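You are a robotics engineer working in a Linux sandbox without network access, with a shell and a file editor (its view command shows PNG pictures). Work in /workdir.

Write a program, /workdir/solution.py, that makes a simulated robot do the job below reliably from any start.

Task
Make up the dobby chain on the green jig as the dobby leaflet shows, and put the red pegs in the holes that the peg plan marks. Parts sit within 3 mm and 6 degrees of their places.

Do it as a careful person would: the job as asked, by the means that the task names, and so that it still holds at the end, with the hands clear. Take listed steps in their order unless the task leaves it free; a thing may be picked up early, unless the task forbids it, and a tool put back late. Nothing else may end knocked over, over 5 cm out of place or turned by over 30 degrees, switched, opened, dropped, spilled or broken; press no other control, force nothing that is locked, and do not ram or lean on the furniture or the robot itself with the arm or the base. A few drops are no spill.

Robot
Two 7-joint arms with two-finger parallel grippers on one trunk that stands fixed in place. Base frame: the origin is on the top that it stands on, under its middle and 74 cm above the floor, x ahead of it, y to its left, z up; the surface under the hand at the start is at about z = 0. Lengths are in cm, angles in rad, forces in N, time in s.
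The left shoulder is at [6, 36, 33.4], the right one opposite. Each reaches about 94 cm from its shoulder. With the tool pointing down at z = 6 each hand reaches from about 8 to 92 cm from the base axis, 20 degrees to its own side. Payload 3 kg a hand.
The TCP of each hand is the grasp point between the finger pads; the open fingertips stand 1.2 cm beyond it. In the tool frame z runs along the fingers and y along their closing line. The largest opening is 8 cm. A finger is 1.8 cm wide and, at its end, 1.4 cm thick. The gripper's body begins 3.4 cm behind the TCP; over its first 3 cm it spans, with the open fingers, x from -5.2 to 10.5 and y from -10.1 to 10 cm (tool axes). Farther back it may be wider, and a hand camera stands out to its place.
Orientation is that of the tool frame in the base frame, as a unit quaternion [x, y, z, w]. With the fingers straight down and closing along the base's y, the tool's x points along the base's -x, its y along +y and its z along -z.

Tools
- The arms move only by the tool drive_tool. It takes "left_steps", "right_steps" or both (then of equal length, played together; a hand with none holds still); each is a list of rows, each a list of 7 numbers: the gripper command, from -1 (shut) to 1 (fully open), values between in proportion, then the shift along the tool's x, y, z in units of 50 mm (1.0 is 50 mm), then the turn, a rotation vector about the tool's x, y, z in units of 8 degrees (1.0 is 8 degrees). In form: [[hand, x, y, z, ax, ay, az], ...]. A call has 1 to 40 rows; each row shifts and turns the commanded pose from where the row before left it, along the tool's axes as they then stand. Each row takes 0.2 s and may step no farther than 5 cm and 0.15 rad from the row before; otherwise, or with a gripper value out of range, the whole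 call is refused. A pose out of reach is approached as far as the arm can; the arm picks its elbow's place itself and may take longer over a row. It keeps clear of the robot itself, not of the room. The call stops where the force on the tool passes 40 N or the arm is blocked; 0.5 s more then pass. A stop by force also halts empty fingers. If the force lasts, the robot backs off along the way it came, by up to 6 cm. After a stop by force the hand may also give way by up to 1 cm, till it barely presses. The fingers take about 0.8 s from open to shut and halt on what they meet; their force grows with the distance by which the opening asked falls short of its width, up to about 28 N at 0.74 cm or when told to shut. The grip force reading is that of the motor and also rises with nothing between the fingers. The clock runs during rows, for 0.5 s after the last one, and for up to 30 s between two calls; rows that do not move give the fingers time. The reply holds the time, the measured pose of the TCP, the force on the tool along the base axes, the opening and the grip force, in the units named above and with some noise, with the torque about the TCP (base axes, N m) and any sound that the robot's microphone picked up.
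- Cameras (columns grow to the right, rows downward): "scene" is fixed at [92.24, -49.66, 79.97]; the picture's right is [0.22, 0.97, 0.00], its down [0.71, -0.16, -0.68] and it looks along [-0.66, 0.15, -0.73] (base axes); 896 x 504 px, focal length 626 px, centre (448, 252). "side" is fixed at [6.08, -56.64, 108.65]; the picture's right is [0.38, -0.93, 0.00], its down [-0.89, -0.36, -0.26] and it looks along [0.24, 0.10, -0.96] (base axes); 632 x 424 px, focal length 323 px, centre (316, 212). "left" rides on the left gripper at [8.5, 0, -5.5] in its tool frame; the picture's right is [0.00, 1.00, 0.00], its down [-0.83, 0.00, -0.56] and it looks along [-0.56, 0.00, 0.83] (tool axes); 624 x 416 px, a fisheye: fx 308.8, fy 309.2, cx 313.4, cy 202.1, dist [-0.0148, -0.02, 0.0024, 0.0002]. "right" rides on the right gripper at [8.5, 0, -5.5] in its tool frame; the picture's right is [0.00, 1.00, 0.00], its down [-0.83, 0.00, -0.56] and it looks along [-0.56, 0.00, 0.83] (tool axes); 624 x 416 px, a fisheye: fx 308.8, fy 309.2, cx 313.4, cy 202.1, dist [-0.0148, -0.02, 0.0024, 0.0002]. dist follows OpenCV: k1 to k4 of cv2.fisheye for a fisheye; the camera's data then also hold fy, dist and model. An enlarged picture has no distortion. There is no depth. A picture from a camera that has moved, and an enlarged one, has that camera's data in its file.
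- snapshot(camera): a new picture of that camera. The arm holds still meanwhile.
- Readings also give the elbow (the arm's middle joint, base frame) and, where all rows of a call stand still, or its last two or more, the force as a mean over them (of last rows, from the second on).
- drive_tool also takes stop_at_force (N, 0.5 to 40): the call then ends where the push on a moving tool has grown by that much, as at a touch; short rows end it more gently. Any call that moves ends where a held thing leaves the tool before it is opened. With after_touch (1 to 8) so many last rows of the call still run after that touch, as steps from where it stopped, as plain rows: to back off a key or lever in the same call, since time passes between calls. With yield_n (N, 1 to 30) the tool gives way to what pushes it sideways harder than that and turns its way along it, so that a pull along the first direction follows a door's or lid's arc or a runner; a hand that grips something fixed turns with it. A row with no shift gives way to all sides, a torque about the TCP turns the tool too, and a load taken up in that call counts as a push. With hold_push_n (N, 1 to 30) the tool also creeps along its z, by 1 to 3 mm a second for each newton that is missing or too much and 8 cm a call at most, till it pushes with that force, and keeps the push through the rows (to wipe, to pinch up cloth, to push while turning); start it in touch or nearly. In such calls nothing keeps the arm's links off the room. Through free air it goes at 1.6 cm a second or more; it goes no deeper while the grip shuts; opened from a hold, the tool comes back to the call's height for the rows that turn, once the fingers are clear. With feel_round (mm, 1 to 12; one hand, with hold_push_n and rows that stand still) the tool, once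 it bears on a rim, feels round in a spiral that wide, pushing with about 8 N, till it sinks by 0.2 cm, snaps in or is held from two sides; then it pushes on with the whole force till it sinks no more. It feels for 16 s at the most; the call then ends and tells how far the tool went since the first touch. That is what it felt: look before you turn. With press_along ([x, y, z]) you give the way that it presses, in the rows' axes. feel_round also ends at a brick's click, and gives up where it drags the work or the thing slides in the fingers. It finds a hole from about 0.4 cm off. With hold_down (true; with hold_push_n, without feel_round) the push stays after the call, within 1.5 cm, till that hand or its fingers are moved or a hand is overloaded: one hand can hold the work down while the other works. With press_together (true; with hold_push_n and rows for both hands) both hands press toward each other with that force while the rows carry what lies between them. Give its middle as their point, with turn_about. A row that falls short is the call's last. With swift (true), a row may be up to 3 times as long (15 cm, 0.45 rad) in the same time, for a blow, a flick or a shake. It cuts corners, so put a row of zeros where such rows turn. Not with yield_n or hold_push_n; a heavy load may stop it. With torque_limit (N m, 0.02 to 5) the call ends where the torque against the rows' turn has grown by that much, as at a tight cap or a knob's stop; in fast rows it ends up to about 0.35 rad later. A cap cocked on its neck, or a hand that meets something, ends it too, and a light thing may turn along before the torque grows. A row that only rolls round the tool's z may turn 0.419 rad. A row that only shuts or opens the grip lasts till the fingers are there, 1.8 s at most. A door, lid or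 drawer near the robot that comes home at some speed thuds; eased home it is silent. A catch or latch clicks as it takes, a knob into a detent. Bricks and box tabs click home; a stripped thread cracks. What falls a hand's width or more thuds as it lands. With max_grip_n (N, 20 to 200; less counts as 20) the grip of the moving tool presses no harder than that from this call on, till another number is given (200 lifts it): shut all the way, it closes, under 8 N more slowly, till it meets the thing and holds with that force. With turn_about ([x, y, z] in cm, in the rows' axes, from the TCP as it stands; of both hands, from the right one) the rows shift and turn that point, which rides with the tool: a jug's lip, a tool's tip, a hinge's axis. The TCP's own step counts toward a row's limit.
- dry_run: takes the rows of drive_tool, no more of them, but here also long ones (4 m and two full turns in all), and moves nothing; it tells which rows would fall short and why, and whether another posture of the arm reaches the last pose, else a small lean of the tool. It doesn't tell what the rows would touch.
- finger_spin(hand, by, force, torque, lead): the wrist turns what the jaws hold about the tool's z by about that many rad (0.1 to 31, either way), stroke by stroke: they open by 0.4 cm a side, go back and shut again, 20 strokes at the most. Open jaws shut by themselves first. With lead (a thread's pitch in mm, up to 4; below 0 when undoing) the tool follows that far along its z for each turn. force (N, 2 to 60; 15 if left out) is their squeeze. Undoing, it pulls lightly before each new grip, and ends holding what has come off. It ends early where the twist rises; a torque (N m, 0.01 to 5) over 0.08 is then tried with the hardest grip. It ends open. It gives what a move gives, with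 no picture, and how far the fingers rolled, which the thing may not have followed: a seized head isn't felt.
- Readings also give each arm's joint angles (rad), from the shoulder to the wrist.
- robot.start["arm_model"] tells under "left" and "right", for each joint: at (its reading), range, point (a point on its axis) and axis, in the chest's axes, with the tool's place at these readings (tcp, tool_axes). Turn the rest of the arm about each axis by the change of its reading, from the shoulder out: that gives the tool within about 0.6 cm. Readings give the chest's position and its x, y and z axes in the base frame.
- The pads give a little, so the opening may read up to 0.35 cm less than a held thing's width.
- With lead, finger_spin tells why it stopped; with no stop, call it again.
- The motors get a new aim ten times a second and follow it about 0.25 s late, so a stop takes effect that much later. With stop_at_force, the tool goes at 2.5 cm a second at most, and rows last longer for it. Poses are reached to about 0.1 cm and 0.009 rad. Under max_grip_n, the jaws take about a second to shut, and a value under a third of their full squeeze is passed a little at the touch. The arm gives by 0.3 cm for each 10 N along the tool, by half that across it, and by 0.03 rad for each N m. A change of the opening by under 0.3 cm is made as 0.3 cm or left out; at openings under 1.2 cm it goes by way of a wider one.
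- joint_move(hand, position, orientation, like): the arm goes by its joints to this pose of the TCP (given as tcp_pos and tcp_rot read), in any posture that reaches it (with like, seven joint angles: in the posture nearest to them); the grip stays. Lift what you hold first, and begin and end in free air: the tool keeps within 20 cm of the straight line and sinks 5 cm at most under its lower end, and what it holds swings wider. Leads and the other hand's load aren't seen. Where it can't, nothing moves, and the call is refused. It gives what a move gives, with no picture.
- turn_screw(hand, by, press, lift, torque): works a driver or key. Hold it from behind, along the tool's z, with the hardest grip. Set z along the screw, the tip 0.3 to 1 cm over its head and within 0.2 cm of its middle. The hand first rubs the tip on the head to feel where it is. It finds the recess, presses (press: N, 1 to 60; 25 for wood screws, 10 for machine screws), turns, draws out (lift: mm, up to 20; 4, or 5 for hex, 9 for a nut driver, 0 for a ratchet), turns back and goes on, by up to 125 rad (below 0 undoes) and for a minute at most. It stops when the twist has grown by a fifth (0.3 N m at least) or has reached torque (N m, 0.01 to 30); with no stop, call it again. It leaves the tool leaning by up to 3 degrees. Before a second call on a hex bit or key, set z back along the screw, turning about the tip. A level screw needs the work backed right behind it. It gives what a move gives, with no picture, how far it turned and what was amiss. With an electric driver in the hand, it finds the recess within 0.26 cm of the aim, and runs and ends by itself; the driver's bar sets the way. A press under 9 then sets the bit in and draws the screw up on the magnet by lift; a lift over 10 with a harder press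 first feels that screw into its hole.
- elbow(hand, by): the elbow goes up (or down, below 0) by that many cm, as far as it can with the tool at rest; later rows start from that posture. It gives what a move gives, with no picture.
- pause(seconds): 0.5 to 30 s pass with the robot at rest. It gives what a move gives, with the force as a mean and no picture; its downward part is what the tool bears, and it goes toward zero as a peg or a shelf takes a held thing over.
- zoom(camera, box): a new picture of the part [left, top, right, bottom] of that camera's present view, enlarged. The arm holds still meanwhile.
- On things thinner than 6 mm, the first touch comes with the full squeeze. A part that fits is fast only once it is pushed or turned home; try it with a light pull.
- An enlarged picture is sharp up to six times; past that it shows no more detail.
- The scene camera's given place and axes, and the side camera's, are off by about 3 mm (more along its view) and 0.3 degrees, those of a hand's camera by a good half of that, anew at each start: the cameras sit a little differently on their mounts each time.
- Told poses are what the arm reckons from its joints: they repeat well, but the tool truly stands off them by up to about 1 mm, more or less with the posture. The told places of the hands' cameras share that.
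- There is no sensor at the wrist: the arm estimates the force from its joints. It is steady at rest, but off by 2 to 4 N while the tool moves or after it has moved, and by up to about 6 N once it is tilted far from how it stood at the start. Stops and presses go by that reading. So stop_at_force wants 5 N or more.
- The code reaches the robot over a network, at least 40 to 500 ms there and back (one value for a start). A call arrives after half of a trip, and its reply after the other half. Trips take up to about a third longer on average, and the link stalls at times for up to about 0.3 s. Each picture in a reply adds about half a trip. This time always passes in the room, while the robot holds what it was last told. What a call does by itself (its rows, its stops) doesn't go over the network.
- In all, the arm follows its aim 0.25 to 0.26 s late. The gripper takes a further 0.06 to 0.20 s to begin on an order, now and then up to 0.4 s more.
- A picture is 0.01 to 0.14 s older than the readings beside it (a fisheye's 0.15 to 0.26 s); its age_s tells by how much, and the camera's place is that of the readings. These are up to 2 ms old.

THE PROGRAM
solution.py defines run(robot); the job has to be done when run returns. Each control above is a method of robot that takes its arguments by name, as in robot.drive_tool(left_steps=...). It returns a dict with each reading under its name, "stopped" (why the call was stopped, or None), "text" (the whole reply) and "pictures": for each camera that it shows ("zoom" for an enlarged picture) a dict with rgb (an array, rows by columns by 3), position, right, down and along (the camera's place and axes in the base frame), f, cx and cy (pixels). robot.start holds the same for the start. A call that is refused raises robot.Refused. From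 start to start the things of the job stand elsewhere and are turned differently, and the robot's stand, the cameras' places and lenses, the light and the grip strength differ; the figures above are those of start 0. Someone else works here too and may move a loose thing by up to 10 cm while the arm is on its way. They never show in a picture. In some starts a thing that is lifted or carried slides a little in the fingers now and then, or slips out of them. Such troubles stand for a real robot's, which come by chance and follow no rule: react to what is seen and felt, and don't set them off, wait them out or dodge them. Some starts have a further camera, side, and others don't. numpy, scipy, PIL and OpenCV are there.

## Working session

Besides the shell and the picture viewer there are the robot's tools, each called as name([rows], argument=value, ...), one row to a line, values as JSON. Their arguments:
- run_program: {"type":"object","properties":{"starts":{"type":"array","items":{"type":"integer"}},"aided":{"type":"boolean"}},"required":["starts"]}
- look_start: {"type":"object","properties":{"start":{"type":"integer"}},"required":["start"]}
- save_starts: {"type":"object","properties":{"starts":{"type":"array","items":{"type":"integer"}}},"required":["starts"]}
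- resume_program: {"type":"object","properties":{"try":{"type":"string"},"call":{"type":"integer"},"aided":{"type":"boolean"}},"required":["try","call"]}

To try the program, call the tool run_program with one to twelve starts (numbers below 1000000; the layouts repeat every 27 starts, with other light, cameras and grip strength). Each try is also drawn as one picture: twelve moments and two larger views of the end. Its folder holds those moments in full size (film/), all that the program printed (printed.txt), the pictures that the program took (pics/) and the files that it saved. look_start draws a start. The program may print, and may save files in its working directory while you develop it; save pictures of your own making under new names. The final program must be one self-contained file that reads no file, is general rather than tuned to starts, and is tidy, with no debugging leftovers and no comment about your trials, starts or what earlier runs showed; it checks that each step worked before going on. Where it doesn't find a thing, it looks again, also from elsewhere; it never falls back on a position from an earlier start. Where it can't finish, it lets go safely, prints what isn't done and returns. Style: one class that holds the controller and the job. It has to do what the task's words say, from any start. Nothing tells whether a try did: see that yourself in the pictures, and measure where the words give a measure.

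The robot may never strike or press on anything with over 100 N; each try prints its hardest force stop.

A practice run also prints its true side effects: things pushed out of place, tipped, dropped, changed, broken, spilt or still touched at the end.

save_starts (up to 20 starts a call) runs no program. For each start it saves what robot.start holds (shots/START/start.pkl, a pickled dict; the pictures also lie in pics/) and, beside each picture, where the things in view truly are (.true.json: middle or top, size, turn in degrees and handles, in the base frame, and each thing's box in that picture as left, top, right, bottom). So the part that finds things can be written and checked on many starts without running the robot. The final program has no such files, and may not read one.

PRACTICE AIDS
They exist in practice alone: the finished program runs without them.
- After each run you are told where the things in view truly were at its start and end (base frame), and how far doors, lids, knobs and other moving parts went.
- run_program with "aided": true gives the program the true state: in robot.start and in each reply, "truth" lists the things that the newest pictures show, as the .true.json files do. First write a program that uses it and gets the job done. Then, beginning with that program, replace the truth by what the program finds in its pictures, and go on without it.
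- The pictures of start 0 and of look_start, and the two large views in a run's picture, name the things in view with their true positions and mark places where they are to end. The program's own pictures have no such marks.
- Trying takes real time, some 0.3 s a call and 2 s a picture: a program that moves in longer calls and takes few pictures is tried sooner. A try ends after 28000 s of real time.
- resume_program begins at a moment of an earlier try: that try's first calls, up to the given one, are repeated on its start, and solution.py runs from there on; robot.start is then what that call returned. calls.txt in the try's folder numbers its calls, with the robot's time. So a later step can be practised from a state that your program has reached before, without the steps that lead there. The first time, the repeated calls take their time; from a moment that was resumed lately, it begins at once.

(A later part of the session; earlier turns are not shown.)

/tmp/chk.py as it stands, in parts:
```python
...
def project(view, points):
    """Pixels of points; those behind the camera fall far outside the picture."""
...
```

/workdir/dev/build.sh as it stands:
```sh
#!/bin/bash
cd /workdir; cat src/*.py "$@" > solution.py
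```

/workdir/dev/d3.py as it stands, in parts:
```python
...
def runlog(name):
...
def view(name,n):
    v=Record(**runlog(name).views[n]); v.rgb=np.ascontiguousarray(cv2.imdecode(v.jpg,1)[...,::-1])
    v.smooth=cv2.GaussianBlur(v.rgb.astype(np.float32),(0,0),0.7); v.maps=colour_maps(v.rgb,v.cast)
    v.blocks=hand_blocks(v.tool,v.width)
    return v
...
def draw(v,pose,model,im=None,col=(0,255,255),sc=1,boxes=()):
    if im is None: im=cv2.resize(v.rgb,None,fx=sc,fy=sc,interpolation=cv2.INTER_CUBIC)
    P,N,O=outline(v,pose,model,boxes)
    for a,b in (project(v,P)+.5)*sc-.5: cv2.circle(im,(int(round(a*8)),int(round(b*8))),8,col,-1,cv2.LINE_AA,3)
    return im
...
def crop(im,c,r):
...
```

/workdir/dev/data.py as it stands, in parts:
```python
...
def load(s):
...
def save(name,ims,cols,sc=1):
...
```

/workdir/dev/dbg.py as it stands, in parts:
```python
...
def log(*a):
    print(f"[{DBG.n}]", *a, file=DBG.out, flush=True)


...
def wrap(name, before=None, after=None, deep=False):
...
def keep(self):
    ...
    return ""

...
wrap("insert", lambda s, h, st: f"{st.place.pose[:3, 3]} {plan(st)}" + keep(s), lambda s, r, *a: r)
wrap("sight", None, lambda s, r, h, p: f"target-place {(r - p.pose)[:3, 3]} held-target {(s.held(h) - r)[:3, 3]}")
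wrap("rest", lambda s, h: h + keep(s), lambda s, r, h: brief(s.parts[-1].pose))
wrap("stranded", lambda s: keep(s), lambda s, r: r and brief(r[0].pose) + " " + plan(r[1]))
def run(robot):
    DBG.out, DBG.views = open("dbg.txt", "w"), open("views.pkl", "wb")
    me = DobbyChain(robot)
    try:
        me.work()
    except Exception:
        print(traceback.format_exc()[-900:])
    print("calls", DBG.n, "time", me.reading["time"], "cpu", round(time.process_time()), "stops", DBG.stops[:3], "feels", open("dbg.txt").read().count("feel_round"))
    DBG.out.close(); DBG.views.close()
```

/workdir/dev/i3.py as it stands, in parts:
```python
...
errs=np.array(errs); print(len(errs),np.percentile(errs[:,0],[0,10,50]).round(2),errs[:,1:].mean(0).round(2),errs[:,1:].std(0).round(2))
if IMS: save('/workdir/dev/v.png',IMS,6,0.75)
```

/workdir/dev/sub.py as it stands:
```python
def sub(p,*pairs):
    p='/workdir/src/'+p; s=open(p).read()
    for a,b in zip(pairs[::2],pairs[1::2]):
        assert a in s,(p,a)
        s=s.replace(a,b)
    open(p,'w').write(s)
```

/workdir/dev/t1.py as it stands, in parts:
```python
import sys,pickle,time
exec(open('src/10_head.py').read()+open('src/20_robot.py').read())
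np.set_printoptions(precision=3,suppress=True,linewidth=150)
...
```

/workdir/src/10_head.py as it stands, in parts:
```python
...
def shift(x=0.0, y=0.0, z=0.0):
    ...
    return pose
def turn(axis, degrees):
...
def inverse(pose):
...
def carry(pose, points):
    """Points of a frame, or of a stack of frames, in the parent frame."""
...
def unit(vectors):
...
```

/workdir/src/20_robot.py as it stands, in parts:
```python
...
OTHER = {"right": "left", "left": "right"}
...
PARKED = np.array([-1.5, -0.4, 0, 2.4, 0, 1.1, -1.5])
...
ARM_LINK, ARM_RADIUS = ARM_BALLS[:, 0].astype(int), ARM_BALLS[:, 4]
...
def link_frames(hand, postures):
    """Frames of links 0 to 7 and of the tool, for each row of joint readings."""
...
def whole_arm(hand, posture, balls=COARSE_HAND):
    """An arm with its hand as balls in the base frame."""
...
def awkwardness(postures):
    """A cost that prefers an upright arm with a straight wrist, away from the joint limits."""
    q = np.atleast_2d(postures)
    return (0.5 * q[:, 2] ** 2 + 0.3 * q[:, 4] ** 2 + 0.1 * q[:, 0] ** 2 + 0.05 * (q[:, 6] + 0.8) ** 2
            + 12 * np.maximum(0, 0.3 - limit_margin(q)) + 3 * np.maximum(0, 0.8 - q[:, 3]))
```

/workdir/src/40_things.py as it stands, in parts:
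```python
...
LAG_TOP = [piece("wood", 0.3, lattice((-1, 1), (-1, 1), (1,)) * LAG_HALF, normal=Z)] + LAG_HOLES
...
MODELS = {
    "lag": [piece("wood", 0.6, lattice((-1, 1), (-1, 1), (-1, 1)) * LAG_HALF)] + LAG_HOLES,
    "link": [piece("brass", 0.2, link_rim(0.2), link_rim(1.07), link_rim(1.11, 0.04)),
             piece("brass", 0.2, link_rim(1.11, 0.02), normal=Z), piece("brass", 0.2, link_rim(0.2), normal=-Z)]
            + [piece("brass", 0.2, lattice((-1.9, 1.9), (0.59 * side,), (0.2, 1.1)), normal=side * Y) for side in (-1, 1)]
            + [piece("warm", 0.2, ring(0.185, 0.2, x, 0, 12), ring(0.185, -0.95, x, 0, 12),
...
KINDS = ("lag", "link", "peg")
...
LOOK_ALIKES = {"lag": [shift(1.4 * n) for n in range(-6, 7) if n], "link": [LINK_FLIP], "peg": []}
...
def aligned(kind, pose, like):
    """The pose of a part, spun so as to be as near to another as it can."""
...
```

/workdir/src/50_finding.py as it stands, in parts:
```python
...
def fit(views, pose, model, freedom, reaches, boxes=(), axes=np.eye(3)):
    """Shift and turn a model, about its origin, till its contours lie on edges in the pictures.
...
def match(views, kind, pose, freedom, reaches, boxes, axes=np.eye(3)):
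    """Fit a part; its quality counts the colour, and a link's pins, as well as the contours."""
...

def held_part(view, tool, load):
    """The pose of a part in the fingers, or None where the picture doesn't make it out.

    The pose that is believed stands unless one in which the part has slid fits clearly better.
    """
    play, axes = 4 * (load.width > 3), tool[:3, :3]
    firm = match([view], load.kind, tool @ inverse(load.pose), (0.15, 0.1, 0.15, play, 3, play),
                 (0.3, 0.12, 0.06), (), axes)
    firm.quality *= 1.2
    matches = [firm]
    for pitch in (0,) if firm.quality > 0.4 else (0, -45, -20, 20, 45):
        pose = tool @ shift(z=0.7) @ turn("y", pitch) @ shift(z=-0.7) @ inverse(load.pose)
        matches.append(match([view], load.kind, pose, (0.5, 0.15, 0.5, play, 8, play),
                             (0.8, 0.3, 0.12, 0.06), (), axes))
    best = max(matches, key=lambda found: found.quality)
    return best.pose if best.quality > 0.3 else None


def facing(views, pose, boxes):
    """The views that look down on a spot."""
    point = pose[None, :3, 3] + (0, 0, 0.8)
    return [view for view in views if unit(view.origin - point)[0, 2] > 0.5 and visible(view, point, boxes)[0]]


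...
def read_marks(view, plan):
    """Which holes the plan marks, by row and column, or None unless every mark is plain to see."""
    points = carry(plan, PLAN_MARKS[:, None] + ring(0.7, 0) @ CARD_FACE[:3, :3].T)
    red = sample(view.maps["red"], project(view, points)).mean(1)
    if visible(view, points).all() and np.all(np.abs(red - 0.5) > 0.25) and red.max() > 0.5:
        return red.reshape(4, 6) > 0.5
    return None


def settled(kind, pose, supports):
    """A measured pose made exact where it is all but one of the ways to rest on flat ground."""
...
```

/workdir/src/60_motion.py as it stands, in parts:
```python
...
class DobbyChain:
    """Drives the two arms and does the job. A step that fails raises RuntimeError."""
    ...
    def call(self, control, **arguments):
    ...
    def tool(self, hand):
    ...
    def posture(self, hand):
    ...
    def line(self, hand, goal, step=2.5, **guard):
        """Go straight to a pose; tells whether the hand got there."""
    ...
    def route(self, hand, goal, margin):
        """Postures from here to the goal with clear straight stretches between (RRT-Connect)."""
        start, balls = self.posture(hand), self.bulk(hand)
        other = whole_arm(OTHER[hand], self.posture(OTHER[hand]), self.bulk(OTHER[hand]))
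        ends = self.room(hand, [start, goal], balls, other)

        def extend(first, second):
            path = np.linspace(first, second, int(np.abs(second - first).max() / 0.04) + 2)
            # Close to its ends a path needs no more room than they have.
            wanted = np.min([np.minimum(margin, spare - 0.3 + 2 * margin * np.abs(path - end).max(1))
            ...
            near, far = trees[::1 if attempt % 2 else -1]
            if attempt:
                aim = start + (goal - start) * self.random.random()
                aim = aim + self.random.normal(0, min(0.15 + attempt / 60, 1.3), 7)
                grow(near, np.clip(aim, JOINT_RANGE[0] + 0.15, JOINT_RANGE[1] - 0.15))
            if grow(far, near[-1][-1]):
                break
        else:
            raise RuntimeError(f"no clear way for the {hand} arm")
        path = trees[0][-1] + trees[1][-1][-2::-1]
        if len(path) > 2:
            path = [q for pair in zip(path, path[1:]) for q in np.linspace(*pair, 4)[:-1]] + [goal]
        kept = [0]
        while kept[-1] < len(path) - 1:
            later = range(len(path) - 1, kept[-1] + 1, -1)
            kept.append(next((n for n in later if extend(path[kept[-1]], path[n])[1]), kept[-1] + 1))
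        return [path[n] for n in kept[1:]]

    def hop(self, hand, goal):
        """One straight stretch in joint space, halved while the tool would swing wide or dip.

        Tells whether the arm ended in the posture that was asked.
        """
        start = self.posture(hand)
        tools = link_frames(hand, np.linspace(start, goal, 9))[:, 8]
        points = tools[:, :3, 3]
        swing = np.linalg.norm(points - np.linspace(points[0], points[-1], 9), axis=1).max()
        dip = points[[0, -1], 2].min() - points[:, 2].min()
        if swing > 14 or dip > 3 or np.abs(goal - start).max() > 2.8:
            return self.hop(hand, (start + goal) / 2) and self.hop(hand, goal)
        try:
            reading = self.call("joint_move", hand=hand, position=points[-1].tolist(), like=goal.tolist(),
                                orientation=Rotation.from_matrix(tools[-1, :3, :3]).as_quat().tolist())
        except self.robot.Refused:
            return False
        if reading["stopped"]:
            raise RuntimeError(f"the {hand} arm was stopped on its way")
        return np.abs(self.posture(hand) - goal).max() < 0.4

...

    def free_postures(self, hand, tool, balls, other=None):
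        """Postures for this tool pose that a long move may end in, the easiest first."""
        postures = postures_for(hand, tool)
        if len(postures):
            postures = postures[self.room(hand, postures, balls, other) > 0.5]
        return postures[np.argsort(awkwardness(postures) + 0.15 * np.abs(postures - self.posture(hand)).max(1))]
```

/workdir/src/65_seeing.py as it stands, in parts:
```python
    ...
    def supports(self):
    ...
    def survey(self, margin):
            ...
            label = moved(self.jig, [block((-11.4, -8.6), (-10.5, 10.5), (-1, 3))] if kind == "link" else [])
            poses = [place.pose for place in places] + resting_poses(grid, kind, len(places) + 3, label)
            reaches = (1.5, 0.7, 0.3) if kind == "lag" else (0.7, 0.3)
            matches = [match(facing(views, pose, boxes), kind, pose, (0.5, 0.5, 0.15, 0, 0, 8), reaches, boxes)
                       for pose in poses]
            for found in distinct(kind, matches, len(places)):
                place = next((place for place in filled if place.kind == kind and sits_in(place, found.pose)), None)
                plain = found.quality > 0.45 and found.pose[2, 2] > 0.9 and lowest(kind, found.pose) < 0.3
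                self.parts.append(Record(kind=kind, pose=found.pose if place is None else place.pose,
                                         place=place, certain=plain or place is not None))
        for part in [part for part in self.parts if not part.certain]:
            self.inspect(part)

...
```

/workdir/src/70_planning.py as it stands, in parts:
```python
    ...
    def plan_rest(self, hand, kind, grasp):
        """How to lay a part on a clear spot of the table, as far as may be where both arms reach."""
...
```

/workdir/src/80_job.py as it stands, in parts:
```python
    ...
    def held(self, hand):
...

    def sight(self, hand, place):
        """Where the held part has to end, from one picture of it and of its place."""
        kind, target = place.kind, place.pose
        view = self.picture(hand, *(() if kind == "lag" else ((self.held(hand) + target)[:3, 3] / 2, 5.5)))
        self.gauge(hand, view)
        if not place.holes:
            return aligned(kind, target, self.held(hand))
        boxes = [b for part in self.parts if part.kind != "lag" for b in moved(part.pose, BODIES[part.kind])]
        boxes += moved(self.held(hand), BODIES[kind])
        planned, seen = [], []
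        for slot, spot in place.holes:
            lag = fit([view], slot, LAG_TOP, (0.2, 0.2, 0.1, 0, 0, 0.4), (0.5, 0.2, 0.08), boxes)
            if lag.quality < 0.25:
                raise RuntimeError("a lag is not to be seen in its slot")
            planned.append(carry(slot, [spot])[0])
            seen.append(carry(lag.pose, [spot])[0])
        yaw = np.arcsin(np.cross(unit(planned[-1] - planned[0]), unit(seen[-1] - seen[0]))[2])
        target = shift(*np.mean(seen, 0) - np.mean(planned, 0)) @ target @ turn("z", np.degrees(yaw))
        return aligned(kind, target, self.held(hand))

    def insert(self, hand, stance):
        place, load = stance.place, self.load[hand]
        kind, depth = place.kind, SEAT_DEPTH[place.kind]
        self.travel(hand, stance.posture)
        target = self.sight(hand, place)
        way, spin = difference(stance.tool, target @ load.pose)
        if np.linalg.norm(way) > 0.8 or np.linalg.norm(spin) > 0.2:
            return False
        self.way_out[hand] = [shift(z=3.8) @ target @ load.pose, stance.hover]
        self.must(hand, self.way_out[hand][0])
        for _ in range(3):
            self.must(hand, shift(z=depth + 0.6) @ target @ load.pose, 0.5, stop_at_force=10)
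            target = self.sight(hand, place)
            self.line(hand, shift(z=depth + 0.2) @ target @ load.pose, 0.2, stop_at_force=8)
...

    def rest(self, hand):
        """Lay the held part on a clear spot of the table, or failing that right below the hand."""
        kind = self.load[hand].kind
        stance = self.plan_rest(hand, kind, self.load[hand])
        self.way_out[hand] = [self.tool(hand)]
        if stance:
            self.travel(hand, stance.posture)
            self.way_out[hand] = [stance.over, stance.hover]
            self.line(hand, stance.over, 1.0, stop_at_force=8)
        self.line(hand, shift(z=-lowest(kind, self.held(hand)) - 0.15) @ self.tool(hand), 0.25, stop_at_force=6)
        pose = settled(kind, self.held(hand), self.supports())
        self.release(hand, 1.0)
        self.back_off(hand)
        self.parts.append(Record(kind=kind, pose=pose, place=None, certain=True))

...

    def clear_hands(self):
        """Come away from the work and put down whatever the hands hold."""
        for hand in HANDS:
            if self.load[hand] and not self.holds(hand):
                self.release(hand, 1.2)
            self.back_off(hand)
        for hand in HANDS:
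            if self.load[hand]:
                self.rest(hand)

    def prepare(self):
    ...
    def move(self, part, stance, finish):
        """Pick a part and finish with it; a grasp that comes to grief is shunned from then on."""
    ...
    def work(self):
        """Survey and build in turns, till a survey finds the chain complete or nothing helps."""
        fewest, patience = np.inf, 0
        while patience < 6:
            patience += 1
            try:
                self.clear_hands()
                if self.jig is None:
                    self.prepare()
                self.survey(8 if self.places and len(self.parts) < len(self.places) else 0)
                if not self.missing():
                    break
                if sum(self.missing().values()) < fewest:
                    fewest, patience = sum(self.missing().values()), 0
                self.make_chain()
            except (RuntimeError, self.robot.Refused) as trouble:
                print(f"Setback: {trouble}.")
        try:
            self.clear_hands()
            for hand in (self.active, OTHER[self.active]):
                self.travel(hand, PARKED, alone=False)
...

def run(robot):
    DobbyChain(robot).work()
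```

```bash
cd /workdir; cat > /tmp/e.py <<'E'
exec(open('dev/sub.py').read())
s=open('src/60_motion.py').read()
a=s.index('    def hop(self'); b=s.index('    def free_postures')
s=s[:a]+'''    def hop(self, hand, goal, halvings=4):
        """One straight stretch in joint space; tells whether the arm came to lie as asked.

        The stretch is halved while the tool would swing wide or dip, or the move is refused.
        """
        start = self.posture(hand)
        tools = link_frames(hand, np.linspace(start, goal, 9))[:, 8]
        points, span = tools[:, :3, 3], np.abs(goal - start).max()
        swing = np.linalg.norm(points - np.linspace(points[0], points[-1], 9), axis=1).max()
        dip = points[[0, -1], 2].min() - points[:, 2].min()
        if not (swing < 14 and dip < 3 and span < 2.8 and self.joint_move(hand, tools[-1], goal)):
            if halvings and span > 0.25:
                return all(self.hop(hand, end, halvings - 1) for end in ((start + goal) / 2, goal))
            if span < 0.5:
                self.line(hand, tools[-1])
        astray = np.linalg.norm(whole_arm(hand, self.posture(hand)) - whole_arm(hand, goal), axis=1)
        return astray[np.argmax(ARM_LINK == 3):].max() < 4

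    def joint_move(self, hand, tool, posture):
        """Tells whether the robot took the move."""
        try:
            reading = self.call("joint_move", hand=hand, position=tool[:3, 3].tolist(), like=posture.tolist(),
                                orientation=Rotation.from_matrix(tool[:3, :3]).as_quat().tolist())
        except self.robot.Refused:
            return False
        if reading["stopped"]:
            raise RuntimeError(f"the {hand} arm was stopped on its way")
        return True

    def travel(self, hand, goal, alone=True):
        """Take an arm to a posture; unless the two work together, the other one parks first."""
        if alone:
            self.travel(OTHER[hand], PARKED, alone=False)
            self.active = hand
        if np.abs(self.posture(hand) - goal).max() < (0.2 if goal is PARKED else 0.005):
            return
        for margin in (1.5, 1.0, 2.5, 0.5, 1.5):
            path = self.route(hand, goal, margin)
            if path and all(self.hop(hand, posture) for posture in path):
                return
        raise RuntimeError(f"the {hand} arm did not get where it was sent")

'''+s[b:]
open('src/60_motion.py','w').write(s)
sub('60_motion.py','''            raise RuntimeError(f"no clear way for the {hand} arm")
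''','''            return None
''','with clear straight stretches between (RRT-Connect)."""','with clear straight stretches between (RRT-Connect), or None."""')
sub('20_robot.py','''+ 3 * np.maximum(0, 0.8 - q[:, 3]))''','''+ 3 * np.maximum(0, 0.8 - q[:, 3])
            + 4 * np.maximum(0, 0.1 - q[:, 5]))''')
s=open('src/50_finding.py').read()
a=s.index('def held_part'); b=s.index('def facing')
s=s[:a]+'''def held_part(view, tool, load):
    """The pose of a part in the fingers, or None where the picture doesn't make it out.

    The pose that is believed stands unless one in which the part has slid fits clearly better.
    """
    def best_of(poses):
        return max((match([view], kind, pose, (0.5, 0.15, 0.5, play, 8, play), (0.8, 0.3, 0.12, 0.06), (), axes)
                    for pose in poses), key=lambda found: found.quality)

    kind, play, axes = load.kind, 4 * (load.width > 3), tool[:3, :3]
    firm = match([view], kind, tool @ inverse(load.pose), (0.15, 0.1, 0.15, play, 3, play), (0.3, 0.12, 0.06), (), axes)
    firm.quality *= 1.2
    doubtful = firm.quality < (0.7 if kind == "lag" else 0.4)
    slid = best_of(tool @ shift(z=0.7) @ turn("y", pitch) @ shift(z=-0.7) @ inverse(load.pose)
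                   for pitch in ((0, -45, -20, 20, 45) if doubtful else (0,)))
    if doubtful:
        slid = best_of([slid.pose, *(slid.pose @ alike for alike in LOOK_ALIKES[kind])])
    best = max(firm, slid, key=lambda found: found.quality)
    return best.pose if best.quality > 0.3 else None


'''+s[b:]
open('src/50_finding.py','w').write(s)
sub('80_job.py',
'''    def sight(self, hand, place):
        """Where the held part has to end, from one picture of it and of its place."""
        kind, target = place.kind, place.pose
''','''    def sight(self, hand, place, target):
        """Where the held part has to end, from one picture of it and of its place.

        The target stands as it is where the picture shows too little of the holes.
        """
        kind = place.kind
''',
'''        if not place.holes:
            return aligned(kind, target, self.held(hand))
''','',
'''        planned, seen = [], []
        for slot, spot in place.holes:
            lag = fit([view], slot, LAG_TOP, (0.2, 0.2, 0.1, 0, 0, 0.4), (0.5, 0.2, 0.08), boxes)
            if lag.quality < 0.25:
                raise RuntimeError("a lag is not to be seen in its slot")
            planned.append(carry(slot, [spot])[0])
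            seen.append(carry(lag.pose, [spot])[0])
        yaw = np.arcsin(np.cross(unit(planned[-1] - planned[0]), unit(seen[-1] - seen[0]))[2])
        target = shift(*np.mean(seen, 0) - np.mean(planned, 0)) @ target @ turn("z", np.degrees(yaw))
''','''        planned, seen = [], []
        for slot, spot in place.holes:
            lag = fit([view], slot, LAG_TOP, (0.2, 0.2, 0.1, 0, 0, 0.4), (0.5, 0.2, 0.08), boxes)
            if lag.count > 20:
                if lag.quality < 0.25:
                    raise RuntimeError("a lag is not to be seen in its slot")
                planned.append(carry(slot, [spot])[0])
                seen.append(carry(lag.pose, [spot])[0])
        if seen:
            yaw = np.arcsin(np.cross(unit(planned[-1] - planned[0]), unit(seen[-1] - seen[0]))[2])
            target = shift(*np.mean(seen, 0) - np.mean(planned, 0)) @ place.pose @ turn("z", np.degrees(yaw))
''',
'target = self.sight(hand, place)\n        way','target = self.sight(hand, place, place.pose)\n        way',
'target = self.sight(hand, place)\n            self.line','target = self.sight(hand, place, target)\n            self.line',
'''    def rest(self, hand):
        """Lay the held part on a clear spot of the table, or failing that right below the hand."""
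        kind = self.load[hand].kind
        stance = self.plan_rest(hand, kind, self.load[hand])
''','''    def rest(self, hand, here=False):
        """Lay the held part on a clear spot of the table, or failing that right below the hand."""
        kind = self.load[hand].kind
        stance = None if here else self.plan_rest(hand, kind, self.load[hand])
''',
'''    def clear_hands(self):
''','''    def clear_hands(self, here=False):
''','''            if self.load[hand]:
                self.rest(hand)
''','''            if self.load[hand]:
                self.rest(hand, here)
''',
'''        try:
            self.clear_hands()
            for hand in (self.active, OTHER[self.active]):
                self.travel(hand, PARKED, alone=False)
        except (RuntimeError, self.robot.Refused) as trouble:
            print(f"The arms could not be parked: {trouble}.")
''','''        for here in (False, True):
            try:
                self.clear_hands(here)
                for hand in (self.active, OTHER[self.active]):
                    self.travel(hand, PARKED, alone=False)
                break
            except (RuntimeError, self.robot.Refused) as trouble:
                print(f"Setback while parking: {trouble}.")
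''')
s=open('dev/dbg.py').read()
s=s.replace('lambda s, r, h, p: f"target-place','lambda s, r, h, p, t: f"target-place').replace('wrap("rest", lambda s, h: h + keep(s), lambda s, r, h:','wrap("rest", lambda s, h, *a: h + keep(s), lambda s, r, h, *a:')
s=s.replace('''def run(robot):''','''_route = DobbyChain.route
def route(self, hand, goal, margin):
    r = _route(self, hand, goal, margin)
    if r is None:
        log("!! no route", hand, margin, self.posture(hand), goal, self.posture(OTHER[hand])); keep(self)
    return r
DobbyChain.route = route


def run(robot):''')
s=s.replace('''"feels", open("dbg.txt").read().count("feel_round"))''','''*[f"{k}:{open('dbg.txt').read().count(k)}" for k in ("feel_round", "refused", "no route", "] hand_over", "] survey done")])''')
open('dev/dbg.py','w').write(s)
E
python3 /tmp/e.py; cat > dev/g1.py <<'E'
# redo the logged gauges offline against the truth
exec(open('/workdir/dev/d3.py').read())
import re
NAMES = {"lag": "dobby lag", "link": "brass link", "peg": "dobby peg"}
res={k:[] for k in KINDS}
for name in sorted(os.path.basename(p) for pat in sys.argv[2:] for p in glob.glob('/workdir/runs/'+pat)):
    L=runlog(name)
    for n,d in L.views.items():
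        if not d['load'] or d['width']<0.5 or d['load'].kind not in sys.argv[1]: continue
        v=view(name,n); k=v.load.kind; P=held_part(v,v.tool,v.load); B=v.tool@inverse(v.load.pose)
        T=[t['centre'] for t in v.truth if t['name']==NAMES[k] and np.linalg.norm(t['centre']-B[:3,3])<(7 if k=='lag' else 2) and t['centre'][2]>B[2,3]-1.6]
        if not T: continue
        T=min(T,key=lambda t:np.linalg.norm(t-B[:3,3]))
        e=(B if P is None else P)[:3,3]-T; res[k].append((P is None,*e))
        if np.abs(e).max()>0.35: print(name,n,k,P is None,e.round(2),'prior',(B[:3,3]-T).round(2),'w',v.load.width)
for k,r in res.items():
    if r: r=np.array(r); print(k,len(r),'none',r[:,0].sum(),np.median(np.abs(r[:,1:]),0).round(2),np.percentile(np.abs(r[:,1:]),90,axis=0).round(2))
E
python3 dev/g1.py 'lag link' '019_*'
```

```text
019_start0 563 link False [ 0.13 -0.9  -0.31] prior [-0.03 -0.12 -0.11] w 4.0
019_start0 567 link False [ 0.17 -0.5   0.73] prior [ 0.11 -0.29  0.53] w 4.0
019_start0 669 link False [ 0.08 -0.59  0.25] prior [-0.08  0.05  0.02] w 4.0
019_start1 735 link False [-0.22  0.41 -0.42] prior [-0.04  0.12 -0.07] w 0.85
019_start1 903 link False [ 0.68 -0.46 -0.01] prior [0.08 0.06 0.12] w 1.15
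019_start1 912 link False [-0.03 -0.    0.54] prior [0.02 0.03 0.29] w 1.15
019_start1 918 link False [ 0.48 -0.05  0.67] prior [ 0.1  -0.02  0.42] w 1.15
019_start10 344 link False [ 0.   -0.05  0.41] prior [ 0.02 -0.05 -0.02] w 1.15
019_start10 452 link False [ 0.27 -0.09 -0.39] prior [ 0.24 -0.16 -0.34] w 1.15
019_start2 320 link False [0.19 0.32 1.28] prior [-0.03  0.17  0.39] w 1.15
019_start2 324 link False [ 0.35 -0.09 -0.19] prior [ 0.31 -0.12 -0.01] w 1.15
019_start3 147 lag False [ 0.07 -5.82  0.06] prior [ 0.06 -5.83  0.03] w 2.6
019_start4 378 link False [-0.03 -0.04 -1.37] prior [-0.02  0.06 -1.31] w 4.0
019_start4 382 link False [-0.28 -0.6   0.25] prior [-0.04  0.07 -1.32] w 4.0
019_start4 386 link False [ 0.28 -0.65  0.22] prior [ 0.01  0.06 -1.33] w 4.0
019_start5 481 link False [ 0.18  0.12 -0.4 ] prior [ 0.18  0.11 -0.3 ] w 1.15
019_start5 617 link False [-1.31  0.64  1.79] prior [ 0.04 -0.03  1.3 ] w 4.0
019_start5 622 link False [-0.68  1.01 -0.03] prior [ 0.12  1.46 -0.17] w 4.0
019_start5 634 link True [ 0.03  1.1  -0.11] prior [ 0.03  1.1  -0.11] w 1.15
019_start5 638 link True [ 0.03 -0.07 -1.27] prior [ 0.03 -0.07 -1.27] w 1.15
019_start5 642 link True [ 0.03  0.02 -1.17] prior [ 0.03  0.02 -1.17] w 1.15
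019_start7 407 link False [-1.23  0.41  1.63] prior [0.05 0.07 1.27] w 4.0
019_start7 412 link False [-0.93 -1.44  1.24] prior [ 0.01 -1.26 -0.01] w 4.0
019_start7 423 link True [-0.09 -1.28  0.13] prior [-0.09 -1.28  0.13] w 1.15
019_start7 426 link True [-0.07  0.12 -1.33] prior [-0.07  0.12 -1.33] w 1.15
019_start7 430 link False [-0.77  0.04  0.66] prior [-0.09  0.12 -1.31] w 1.15
019_start7 436 link True [-0.03  0.04 -0.87] prior [-0.03  0.04 -0.87] w 1.15
019_start8 510 link False [0.2  0.04 0.97] prior [0.12 0.03 0.1 ] w 1.15
019_start8 631 link True [ 0.41 -1.14  0.23] prior [ 0.41 -1.14  0.23] w 1.15
019_start8 635 link True [ 0.05  0.06 -1.22] prior [ 0.05  0.06 -1.22] w 1.15
019_start8 639 link True [ 0.06  0.07 -1.29] prior [ 0.06  0.07 -1.29] w 1.15
019_start9 545 link True [ 0.38 -0.05 -1.27] prior [ 0.38 -0.05 -1.27] w 1.15
019_start9 549 link False [-0.42 -0.04  0.58] prior [ 0.14 -0.01 -1.2 ] w 1.15
019_start9 1062 link False [ 0.17 -0.69  0.31] prior [-0.05 -0.15  0.18] w 4.0
019_start9 1222 link False [ 0.26 -0.51 -0.15] prior [ 0.22 -0.14 -0.03] w 4.0
lag 134 none 0.0 [0.05 0.05 0.06] [0.13 0.12 0.17]
link 235 none 15.0 [0.07 0.07 0.08] [0.24 0.2  0.31]
```

```bash
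cd /workdir; cat > dev/g2.py <<'E'
exec(open('/workdir/dev/d3.py').read())
ims=[]; _m=match; Q=[]
def match(*a,**k):
    r=_m(*a,**k); Q.append(round(float(r.quality),2)); return r
for arg in sys.argv[1:]:
    s,n=arg.split(':'); v=view('019_start'+s if '_' not in s else s,int(n)); Q.clear()
    P=held_part(v,v.tool,v.load); B=v.tool@inverse(v.load.pose); k=v.load.kind
    im=draw(v,B,MODELS[k],col=(255,0,255))
    if P is not None: draw(v,P,MODELS[k],im)
    im=crop(im,project(v,B[:3,3]),230); cv2.putText(im,arg,(3,20),0,0.7,(255,255,0),1); ims.append(im); print(arg,Q)
save('/workdir/dev/v.png',ims,4,0.85)
E
python3 dev/g2.py 1:903 2:320 8:510 0:563 0:669 10:344 9:1062 7:407 7:426 1:912 10:452 5:481
```

```text
1:903 [0.27, 0.3, 0.22, 0.32, 0.27, 0.11, 0.34, 0.17]
2:320 [0.25, 0.41, 0.42, 0.4, 0.38, 0.08, 0.36, 0.1]
8:510 [0.29, 0.31, 0.41, 0.26, 0.28, 0.15, 0.42, 0.11]
0:563 [0.38, 0.58]
0:669 [0.25, 0.52, 0.33, 0.36, 0.16, 0.09, 0.54, 0.33]
10:344 [0.29, 0.34, 0.35, 0.36, 0.19, 0.04, 0.36, 0.09]
9:1062 [0.37, 0.55]
7:407 [0.23, 0.26, 0.5, 0.13, 0.19, 0.18, 0.5, 0.4]
7:426 [0.06, 0.06, 0.16, 0.18, 0.07, 0.01, 0.19, 0.23]
1:912 [0.3, 0.44, 0.34, 0.41, 0.36, 0.04, 0.44, 0.11]
10:452 [0.44, 0.48]
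5:481 [0.53, 0.56]
```

View /workdir/dev/v.png

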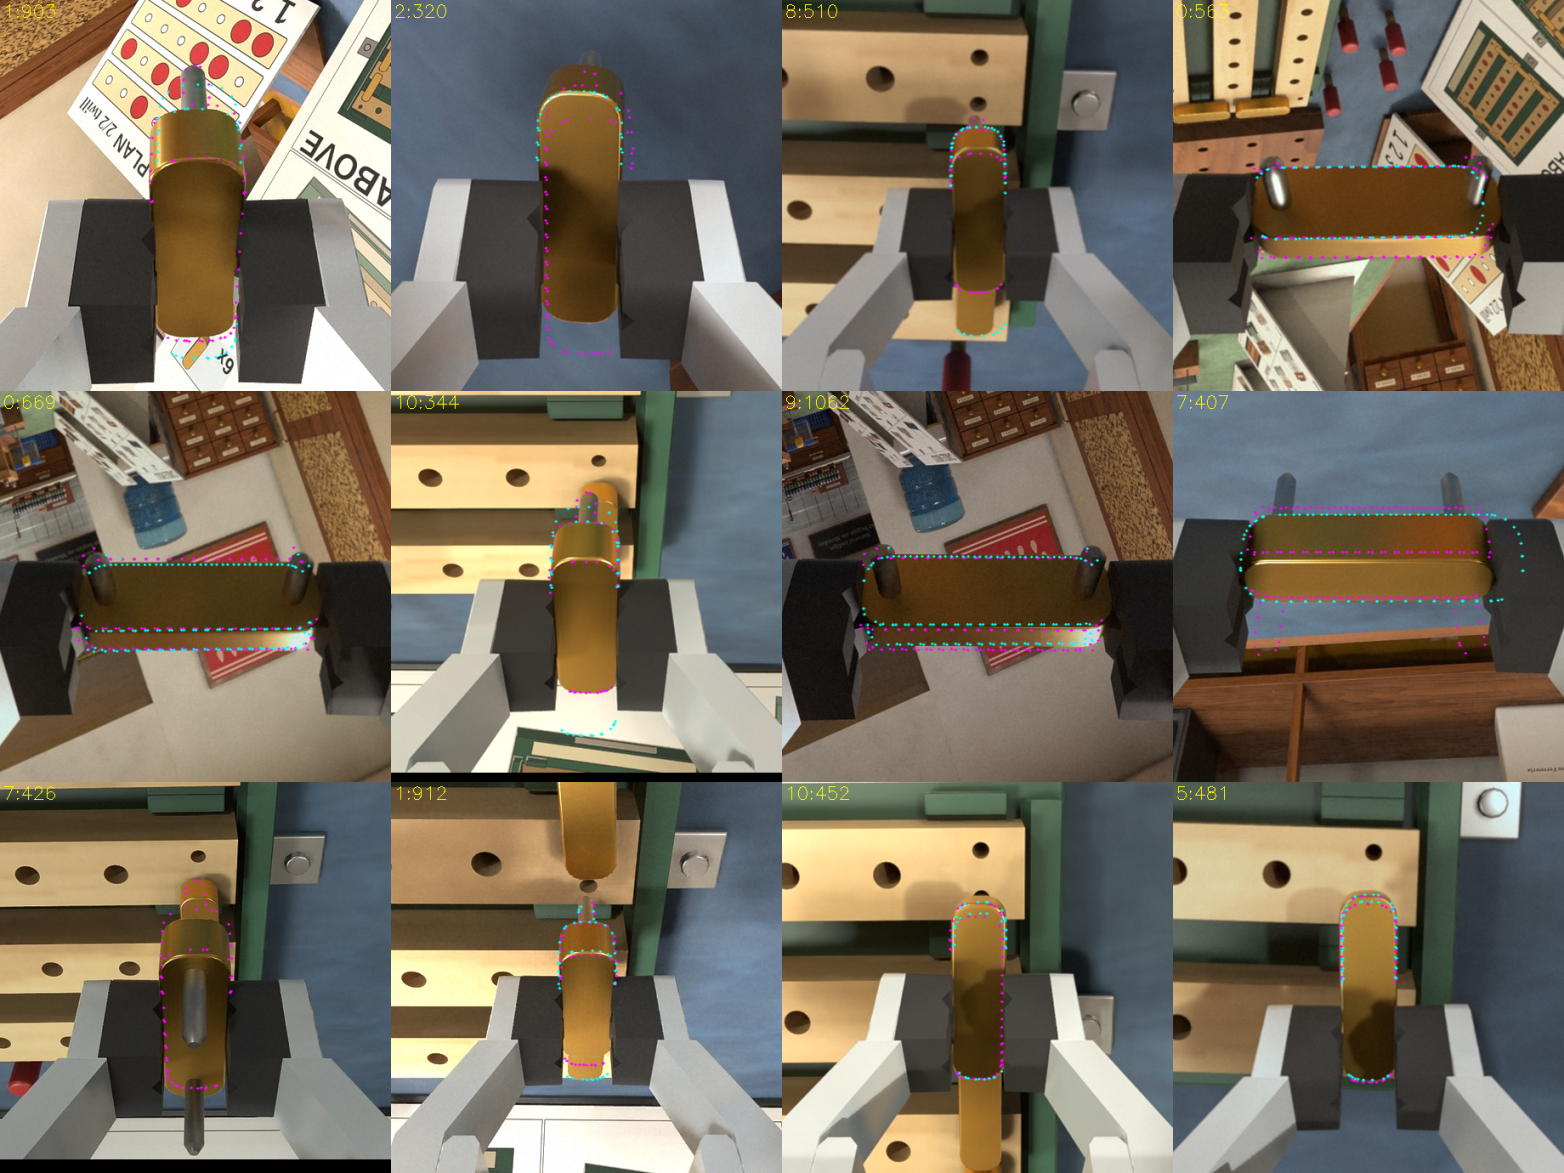

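```bash
cd /workdir; cat > dev/g3.py <<'E'
exec(open('/workdir/dev/d3.py').read())
NAMES = {"lag": "dobby lag", "link": "brass link", "peg": "dobby peg"}
for name in sorted(os.path.basename(p) for pat in sys.argv[1:] for p in glob.glob('/workdir/runs/'+pat)):
    L=runlog(name); last=None; out=[]; N=0
    for n,d in L.views.items():
        if not d['load'] or d['width']<0.5: last=None; continue
        k=d['load'].kind; B=d['tool']@inverse(d['load'].pose)
        T=[t for t in d['truth'] if t['name']==NAMES[k] and np.linalg.norm(t['centre']-B[:3,3])<(7 if k=='lag' else 2) and t['centre'][2]>B[2,3]-1.6]
        if not T: last=None; continue
        T=min(T,key=lambda t:np.linalg.norm(t['centre']-B[:3,3])); p=carry(inverse(d['tool']),[T['centre']])[0]
        N+=1
        if last is None or last[0]!=d['hand']: ref=inverse(d['load'].pose)[:3,3]; tag='first'
        else: ref=last[1]; tag=''
        if np.abs(p-ref).max()>(0.22 if not tag else 0.3): out.append(f"{n}{k}{tag}{(p-ref).round(1)}t{T.get('tilt')}/{np.degrees(np.arccos(np.clip(B[2,2],-1,1))):.0f}")
        last=(d['hand'],p)
    print(name[4:],N,' '.join(out))
E
python3 dev/g3.py '019_*'
```

```text
start0 67 352linkfirst[ 0.3 -0.   0.1]t1/1 379linkfirst[0.5 0.1 0.1]t0/0 867peg[ 0.  -0.   0.2]t0/0
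start1 58 143lagfirst[-0.3  0.   0.6]t9/1
start10 48 
start12 23 
start14 0 
start2 49 320linkfirst[-0.  -0.1  0.4]t1/5 497pegfirst[ 0.3 -0.1 -0.1]t1/0
start3 24 143lagfirst[ 3.6 -0.   4.5]t0/0
start4 62 378linkfirst[ 0.3  0.  -1.3]t180/0
start5 50 617linkfirst[ 0.1 -0.   1.3]t0/179 634linkfirst[-0.   0.  -1.1]t97/83
start7 52 318linkfirst[ 0.3  0.1 -0. ]t1/1 407linkfirst[ 0.1 -0.1  1.3]t1/177 423linkfirst[-0.  -0.  -1.3]t87/94
start8 52 471linkfirst[0.3 0.1 0.1]t1/1 616linkfirst[0.2 0.  0.6]t0/178 631linkfirst[ 0.  -0.  -1.2]t77/103
start9 67 290linkfirst[ 0.3 -0.   0.2]t1/0 545linkfirst[ 0.7  0.  -1.1]t180/1 1956peg[ 0.  -0.1  0.3]t0/0
```

```bash
cd /workdir; cat > dev/g4.py <<'E'
exec(open('/workdir/dev/d3.py').read())
NAMES = {"lag": "dobby lag", "link": "brass link", "peg": "dobby peg"}
cases=[]
for name in sorted(os.path.basename(p) for pat in ['019_*'] for p in glob.glob('/workdir/runs/'+pat)):
    L=runlog(name); first=None
    for n,d in L.views.items():
        if not d['load'] or d['width']<0.5: first=None; continue
        if first is None or first[0]!=d['hand']: first=(d['hand'],d['load'].pose.copy())
        k=d['load'].kind; B=d['tool']@inverse(first[1])
        T=[t for t in d['truth'] if t['name']==NAMES[k] and np.linalg.norm(t['centre']-B[:3,3])<(7 if k=='lag' else 2) and t['centre'][2]>B[2,3]-1.6]
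        if not T: continue
        T=min(T,key=lambda t:np.linalg.norm(t['centre']-B[:3,3])); cases.append((name,n,k,B,np.array(T['centre']),d['load'].width))
rng=np.random.default_rng(0)
SET=[((0.15,0.1,0.15,3),(0.3,0.12,0.06)),((0.2,0.08,0.05,1.5),(0.4,0.25,0.15)),((0.2,0.08,0.05,1.5),(0.4,0.25,0.25)),((0.2,0.08,0.02,0.5),(0.4,0.25,0.25)),((0.2,0.08,0.02,0.5),(0.4,0.25,0.12))]
R={}
for name,n,k,B,T,w in cases:
    v=view(name,n); good=np.abs(B[:3,3]-T).max()<0.55; A=v.tool[:3,:3]; play=4*(w>3)
    if good: B=B.copy(); B[2,3]=T[2]+rng.normal(0.03,0.05)
    R.setdefault((k,good,-1),[]).append((0,*(B[:3,3]-T)@A))
    for i,(f,r) in enumerate(SET):
        m=match([v],k,B,(*f[:3],play,f[3],play),r,(),A); R.setdefault((k,good,i),[]).append((m.quality,*(m.pose[:3,3]-T)@A))
for key in sorted(R):
    r=np.array(R[key]); 
    if key[1]: print(*key,len(r),'q',np.percentile(r[:,0],[0,3,10,50]).round(2),'mean',r[:,1:].mean(0).round(2),'sd',r[:,1:].std(0).round(2),'max',np.abs(r[:,1:]).max(0).round(2))
    elif key[2]>=0: print(*key,len(r),'q',np.sort(r[:,0])[::-1][:6].round(2))
E
python3 dev/g4.py
```

```text
lag False 0 5 q [0.8  0.73 0.69 0.16 0.15]
lag False 1 5 q [0.35 0.32 0.32 0.16 0.15]
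lag False 2 5 q [0.38 0.34 0.34 0.17 0.15]
lag False 3 5 q [0.27 0.27 0.26 0.17 0.13]
lag False 4 5 q [0.25 0.25 0.22 0.17 0.11]
lag True -1 129 q [0. 0. 0. 0.] mean [ 0.    0.03 -0.03] sd [0.07 0.07 0.05] max [0.18 0.21 0.17]
lag True 0 129 q [0.2  0.48 0.6  0.69] mean [-0.    0.04 -0.06] sd [0.07 0.07 0.08] max [0.19 0.22 0.27]
lag True 1 129 q [0.15 0.48 0.6  0.68] mean [-0.01  0.03 -0.06] sd [0.08 0.07 0.07] max [0.27 0.19 0.25]
lag True 2 129 q [0.16 0.52 0.6  0.69] mean [-0.01  0.03 -0.06] sd [0.08 0.07 0.07] max [0.28 0.19 0.24]
lag True 3 129 q [0.13 0.44 0.55 0.68] mean [-0.02  0.03 -0.04] sd [0.12 0.07 0.05] max [0.47 0.19 0.19]
lag True 4 129 q [0.12 0.41 0.53 0.67] mean [-0.02  0.03 -0.04] sd [0.12 0.07 0.05] max [0.48 0.19 0.2 ]
link False 0 22 q [0.52 0.23 0.15 0.14 0.13 0.13]
link False 1 22 q [0.56 0.24 0.17 0.15 0.14 0.13]
link False 2 22 q [0.51 0.28 0.2  0.16 0.14 0.14]
link False 3 22 q [0.49 0.2  0.15 0.15 0.13 0.13]
link False 4 22 q [0.51 0.2  0.16 0.14 0.13 0.11]
link True -1 213 q [0. 0. 0. 0.] mean [-0.07 -0.   -0.03] sd [0.13 0.07 0.07] max [0.49 0.18 0.25]
link True 0 213 q [0.02 0.24 0.32 0.44] mean [-0.1   0.01 -0.03] sd [0.09 0.06 0.07] max [0.4  0.23 0.23]
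link True 1 213 q [0.02 0.26 0.34 0.48] mean [-0.11  0.01 -0.02] sd [0.11 0.06 0.06] max [0.49 0.21 0.23]
link True 2 213 q [0.02 0.29 0.38 0.52] mean [-0.1   0.01 -0.03] sd [0.11 0.06 0.05] max [0.48 0.2  0.23]
link True 3 213 q [0.03 0.29 0.36 0.5 ] mean [-0.1   0.01 -0.03] sd [0.13 0.06 0.06] max [0.5  0.21 0.24]
link True 4 213 q [0.02 0.24 0.3  0.43] mean [-0.09  0.01 -0.03] sd [0.13 0.06 0.06] max [0.52 0.2  0.25]
peg False 0 1 q [0.05]
peg False 1 1 q [0.22]
peg False 2 1 q [0.23]
peg False 3 1 q [0.23]
peg False 4 1 q [0.21]
peg True -1 182 q [0. 0. 0. 0.] mean [-0.06  0.01 -0.03] sd [0.08 0.06 0.07] max [0.37 0.19 0.3 ]
peg True 0 182 q [0.12 0.31 0.35 0.48] mean [-0.08  0.02 -0.04] sd [0.08 0.07 0.06] max [0.26 0.22 0.23]
peg True 1 182 q [0.11 0.3  0.34 0.49] mean [-0.08  0.02 -0.04] sd [0.1  0.06 0.05] max [0.46 0.22 0.23]
peg True 2 182 q [0.11 0.32 0.36 0.52] mean [-0.08  0.02 -0.04] sd [0.11 0.06 0.05] max [0.45 0.22 0.22]
peg True 3 182 q [0.11 0.3  0.34 0.5 ] mean [-0.09  0.02 -0.04] sd [0.12 0.06 0.06] max [0.51 0.22 0.28]
peg True 4 182 q [0.11 0.25 0.3  0.43] mean [-0.09  0.02 -0.04] sd [0.12 0.06 0.06] max [0.52 0.22 0.29]
```

```bash
cd /workdir; cat > /tmp/e.py <<'E'
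exec(open('dev/sub.py').read())
s=open('src/50_finding.py').read()
a=s.index('def held_part'); b=s.index('def facing')
s=s[:a]+'''def held_part(view, tool, load):
    """The pose of a part in the fingers, or None where the picture doesn't make it out.

    The pose that is believed stands unless it fits badly and one in which the part has slid fits well.
    """
    def best_of(poses):
        return max((match([view], kind, pose, (0.4, 0.1, 0.4, play, 8, play), (0.8, 0.4, 0.2), (), axes)
                    for pose in poses), key=lambda found: found.quality)

    kind, play, axes, believed = load.kind, 4 * (load.width > 3), tool[:3, :3], tool @ inverse(load.pose)
    firm = match([view], kind, believed, (0.2, 0.08, 0.1, play, 3, play), (0.4, 0.25, 0.2), (), axes)
    if firm.quality < (0.55 if kind == "lag" else 0.33):
        swung = best_of(tool @ shift(z=0.7) @ turn("y", pitch) @ shift(z=-0.7) @ inverse(load.pose)
                        for pitch in (0, -45, -20, 20, 45)).pose
        slid = best_of([swung, *(pose @ alike for pose in (believed, swung) for alike in LOOK_ALIKES[kind])])
        if slid.quality > max(0.43, firm.quality + 0.13):
            return slid.pose
    return firm.pose if firm.quality > 0.22 else None


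'''+s[b:]
open('src/50_finding.py','w').write(s)
sub('65_seeing.py','''                self.parts.append(Record(kind=kind, pose=found.pose if place is None else place.pose,
                                         place=place, certain=plain or place is not None))
''','''                pose = settled(kind, found.pose, self.supports()) if place is None else place.pose
                self.parts.append(Record(kind=kind, pose=pose, place=place, certain=plain or place is not None))
''')
E
python3 /tmp/e.py; python3 dev/g1.py 'lag link peg' '019_*'
```

```text
019_start0 567 link True [ 0.11 -0.29  0.53] prior [ 0.11 -0.29  0.53] w 4.0
019_start1 918 link False [ 0.05 -0.01  0.47] prior [ 0.1  -0.02  0.42] w 1.15
019_start10 452 link False [ 0.27 -0.09 -0.4 ] prior [ 0.24 -0.16 -0.34] w 1.15
019_start2 324 link False [ 0.36 -0.08 -0.02] prior [ 0.31 -0.12 -0.01] w 1.15
019_start3 147 lag False [ 0.07 -5.82  0.06] prior [ 0.06 -5.83  0.03] w 2.6
019_start4 378 link False [-0.03 -0.05 -1.37] prior [-0.02  0.06 -1.31] w 4.0
019_start5 481 link False [ 0.18  0.12 -0.39] prior [ 0.18  0.11 -0.3 ] w 1.15
019_start5 622 link False [-0.37  1.03  0.35] prior [ 0.12  1.46 -0.17] w 4.0
019_start5 634 link True [ 0.03  1.1  -0.11] prior [ 0.03  1.1  -0.11] w 1.15
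019_start5 638 link True [ 0.03 -0.07 -1.27] prior [ 0.03 -0.07 -1.27] w 1.15
019_start5 642 link True [ 0.03  0.02 -1.17] prior [ 0.03  0.02 -1.17] w 1.15
019_start7 407 link False [-0.29  0.36  0.96] prior [0.05 0.07 1.27] w 4.0
019_start7 412 link False [-0.21 -0.86  0.48] prior [ 0.01 -1.26 -0.01] w 4.0
019_start7 423 link True [-0.09 -1.28  0.13] prior [-0.09 -1.28  0.13] w 1.15
019_start7 426 link True [-0.07  0.12 -1.33] prior [-0.07  0.12 -1.33] w 1.15
019_start7 430 link True [-0.09  0.12 -1.31] prior [-0.09  0.12 -1.31] w 1.15
019_start7 436 link True [-0.03  0.04 -0.87] prior [-0.03  0.04 -0.87] w 1.15
019_start7 442 link True [-0.1   0.07 -0.82] prior [-0.1   0.07 -0.82] w 1.15
019_start8 631 link True [ 0.41 -1.14  0.23] prior [ 0.41 -1.14  0.23] w 1.15
019_start8 635 link True [ 0.05  0.06 -1.22] prior [ 0.05  0.06 -1.22] w 1.15
019_start8 639 link True [ 0.06  0.07 -1.29] prior [ 0.06  0.07 -1.29] w 1.15
lag 134 none 0.0 [0.05 0.05 0.06] [0.13 0.12 0.17]
link 235 none 16.0 [0.07 0.06 0.08] [0.19 0.16 0.26]
peg 183 none 2.0 [0.07 0.05 0.06] [0.15 0.14 0.15]
```

```bash
cd /workdir; dev/build.sh dev/dbg.py; python3 -c "import solution" && timeout 500 python3 dev/p2.py 0 2>&1 | tail -5
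```

```text
0:
  EARLY peg [ 18.56 -32.53   0.6 ] left 0.7/110 gap0.80 col0.45 -> [36.86  3.03  0.6 ] up0.0 t4
  link [ 20.27 -42.84   1.1 ] up1.0 r4.0/44 tilt44 gap0.46/0.88 price15.5 strain1.4 t1
  peg [36.86  3.03  0.6 ] up0.0 r1.2/44 tilt46 gap0.84/0.93 price6.8 strain0.1 t2 
  total 26
```

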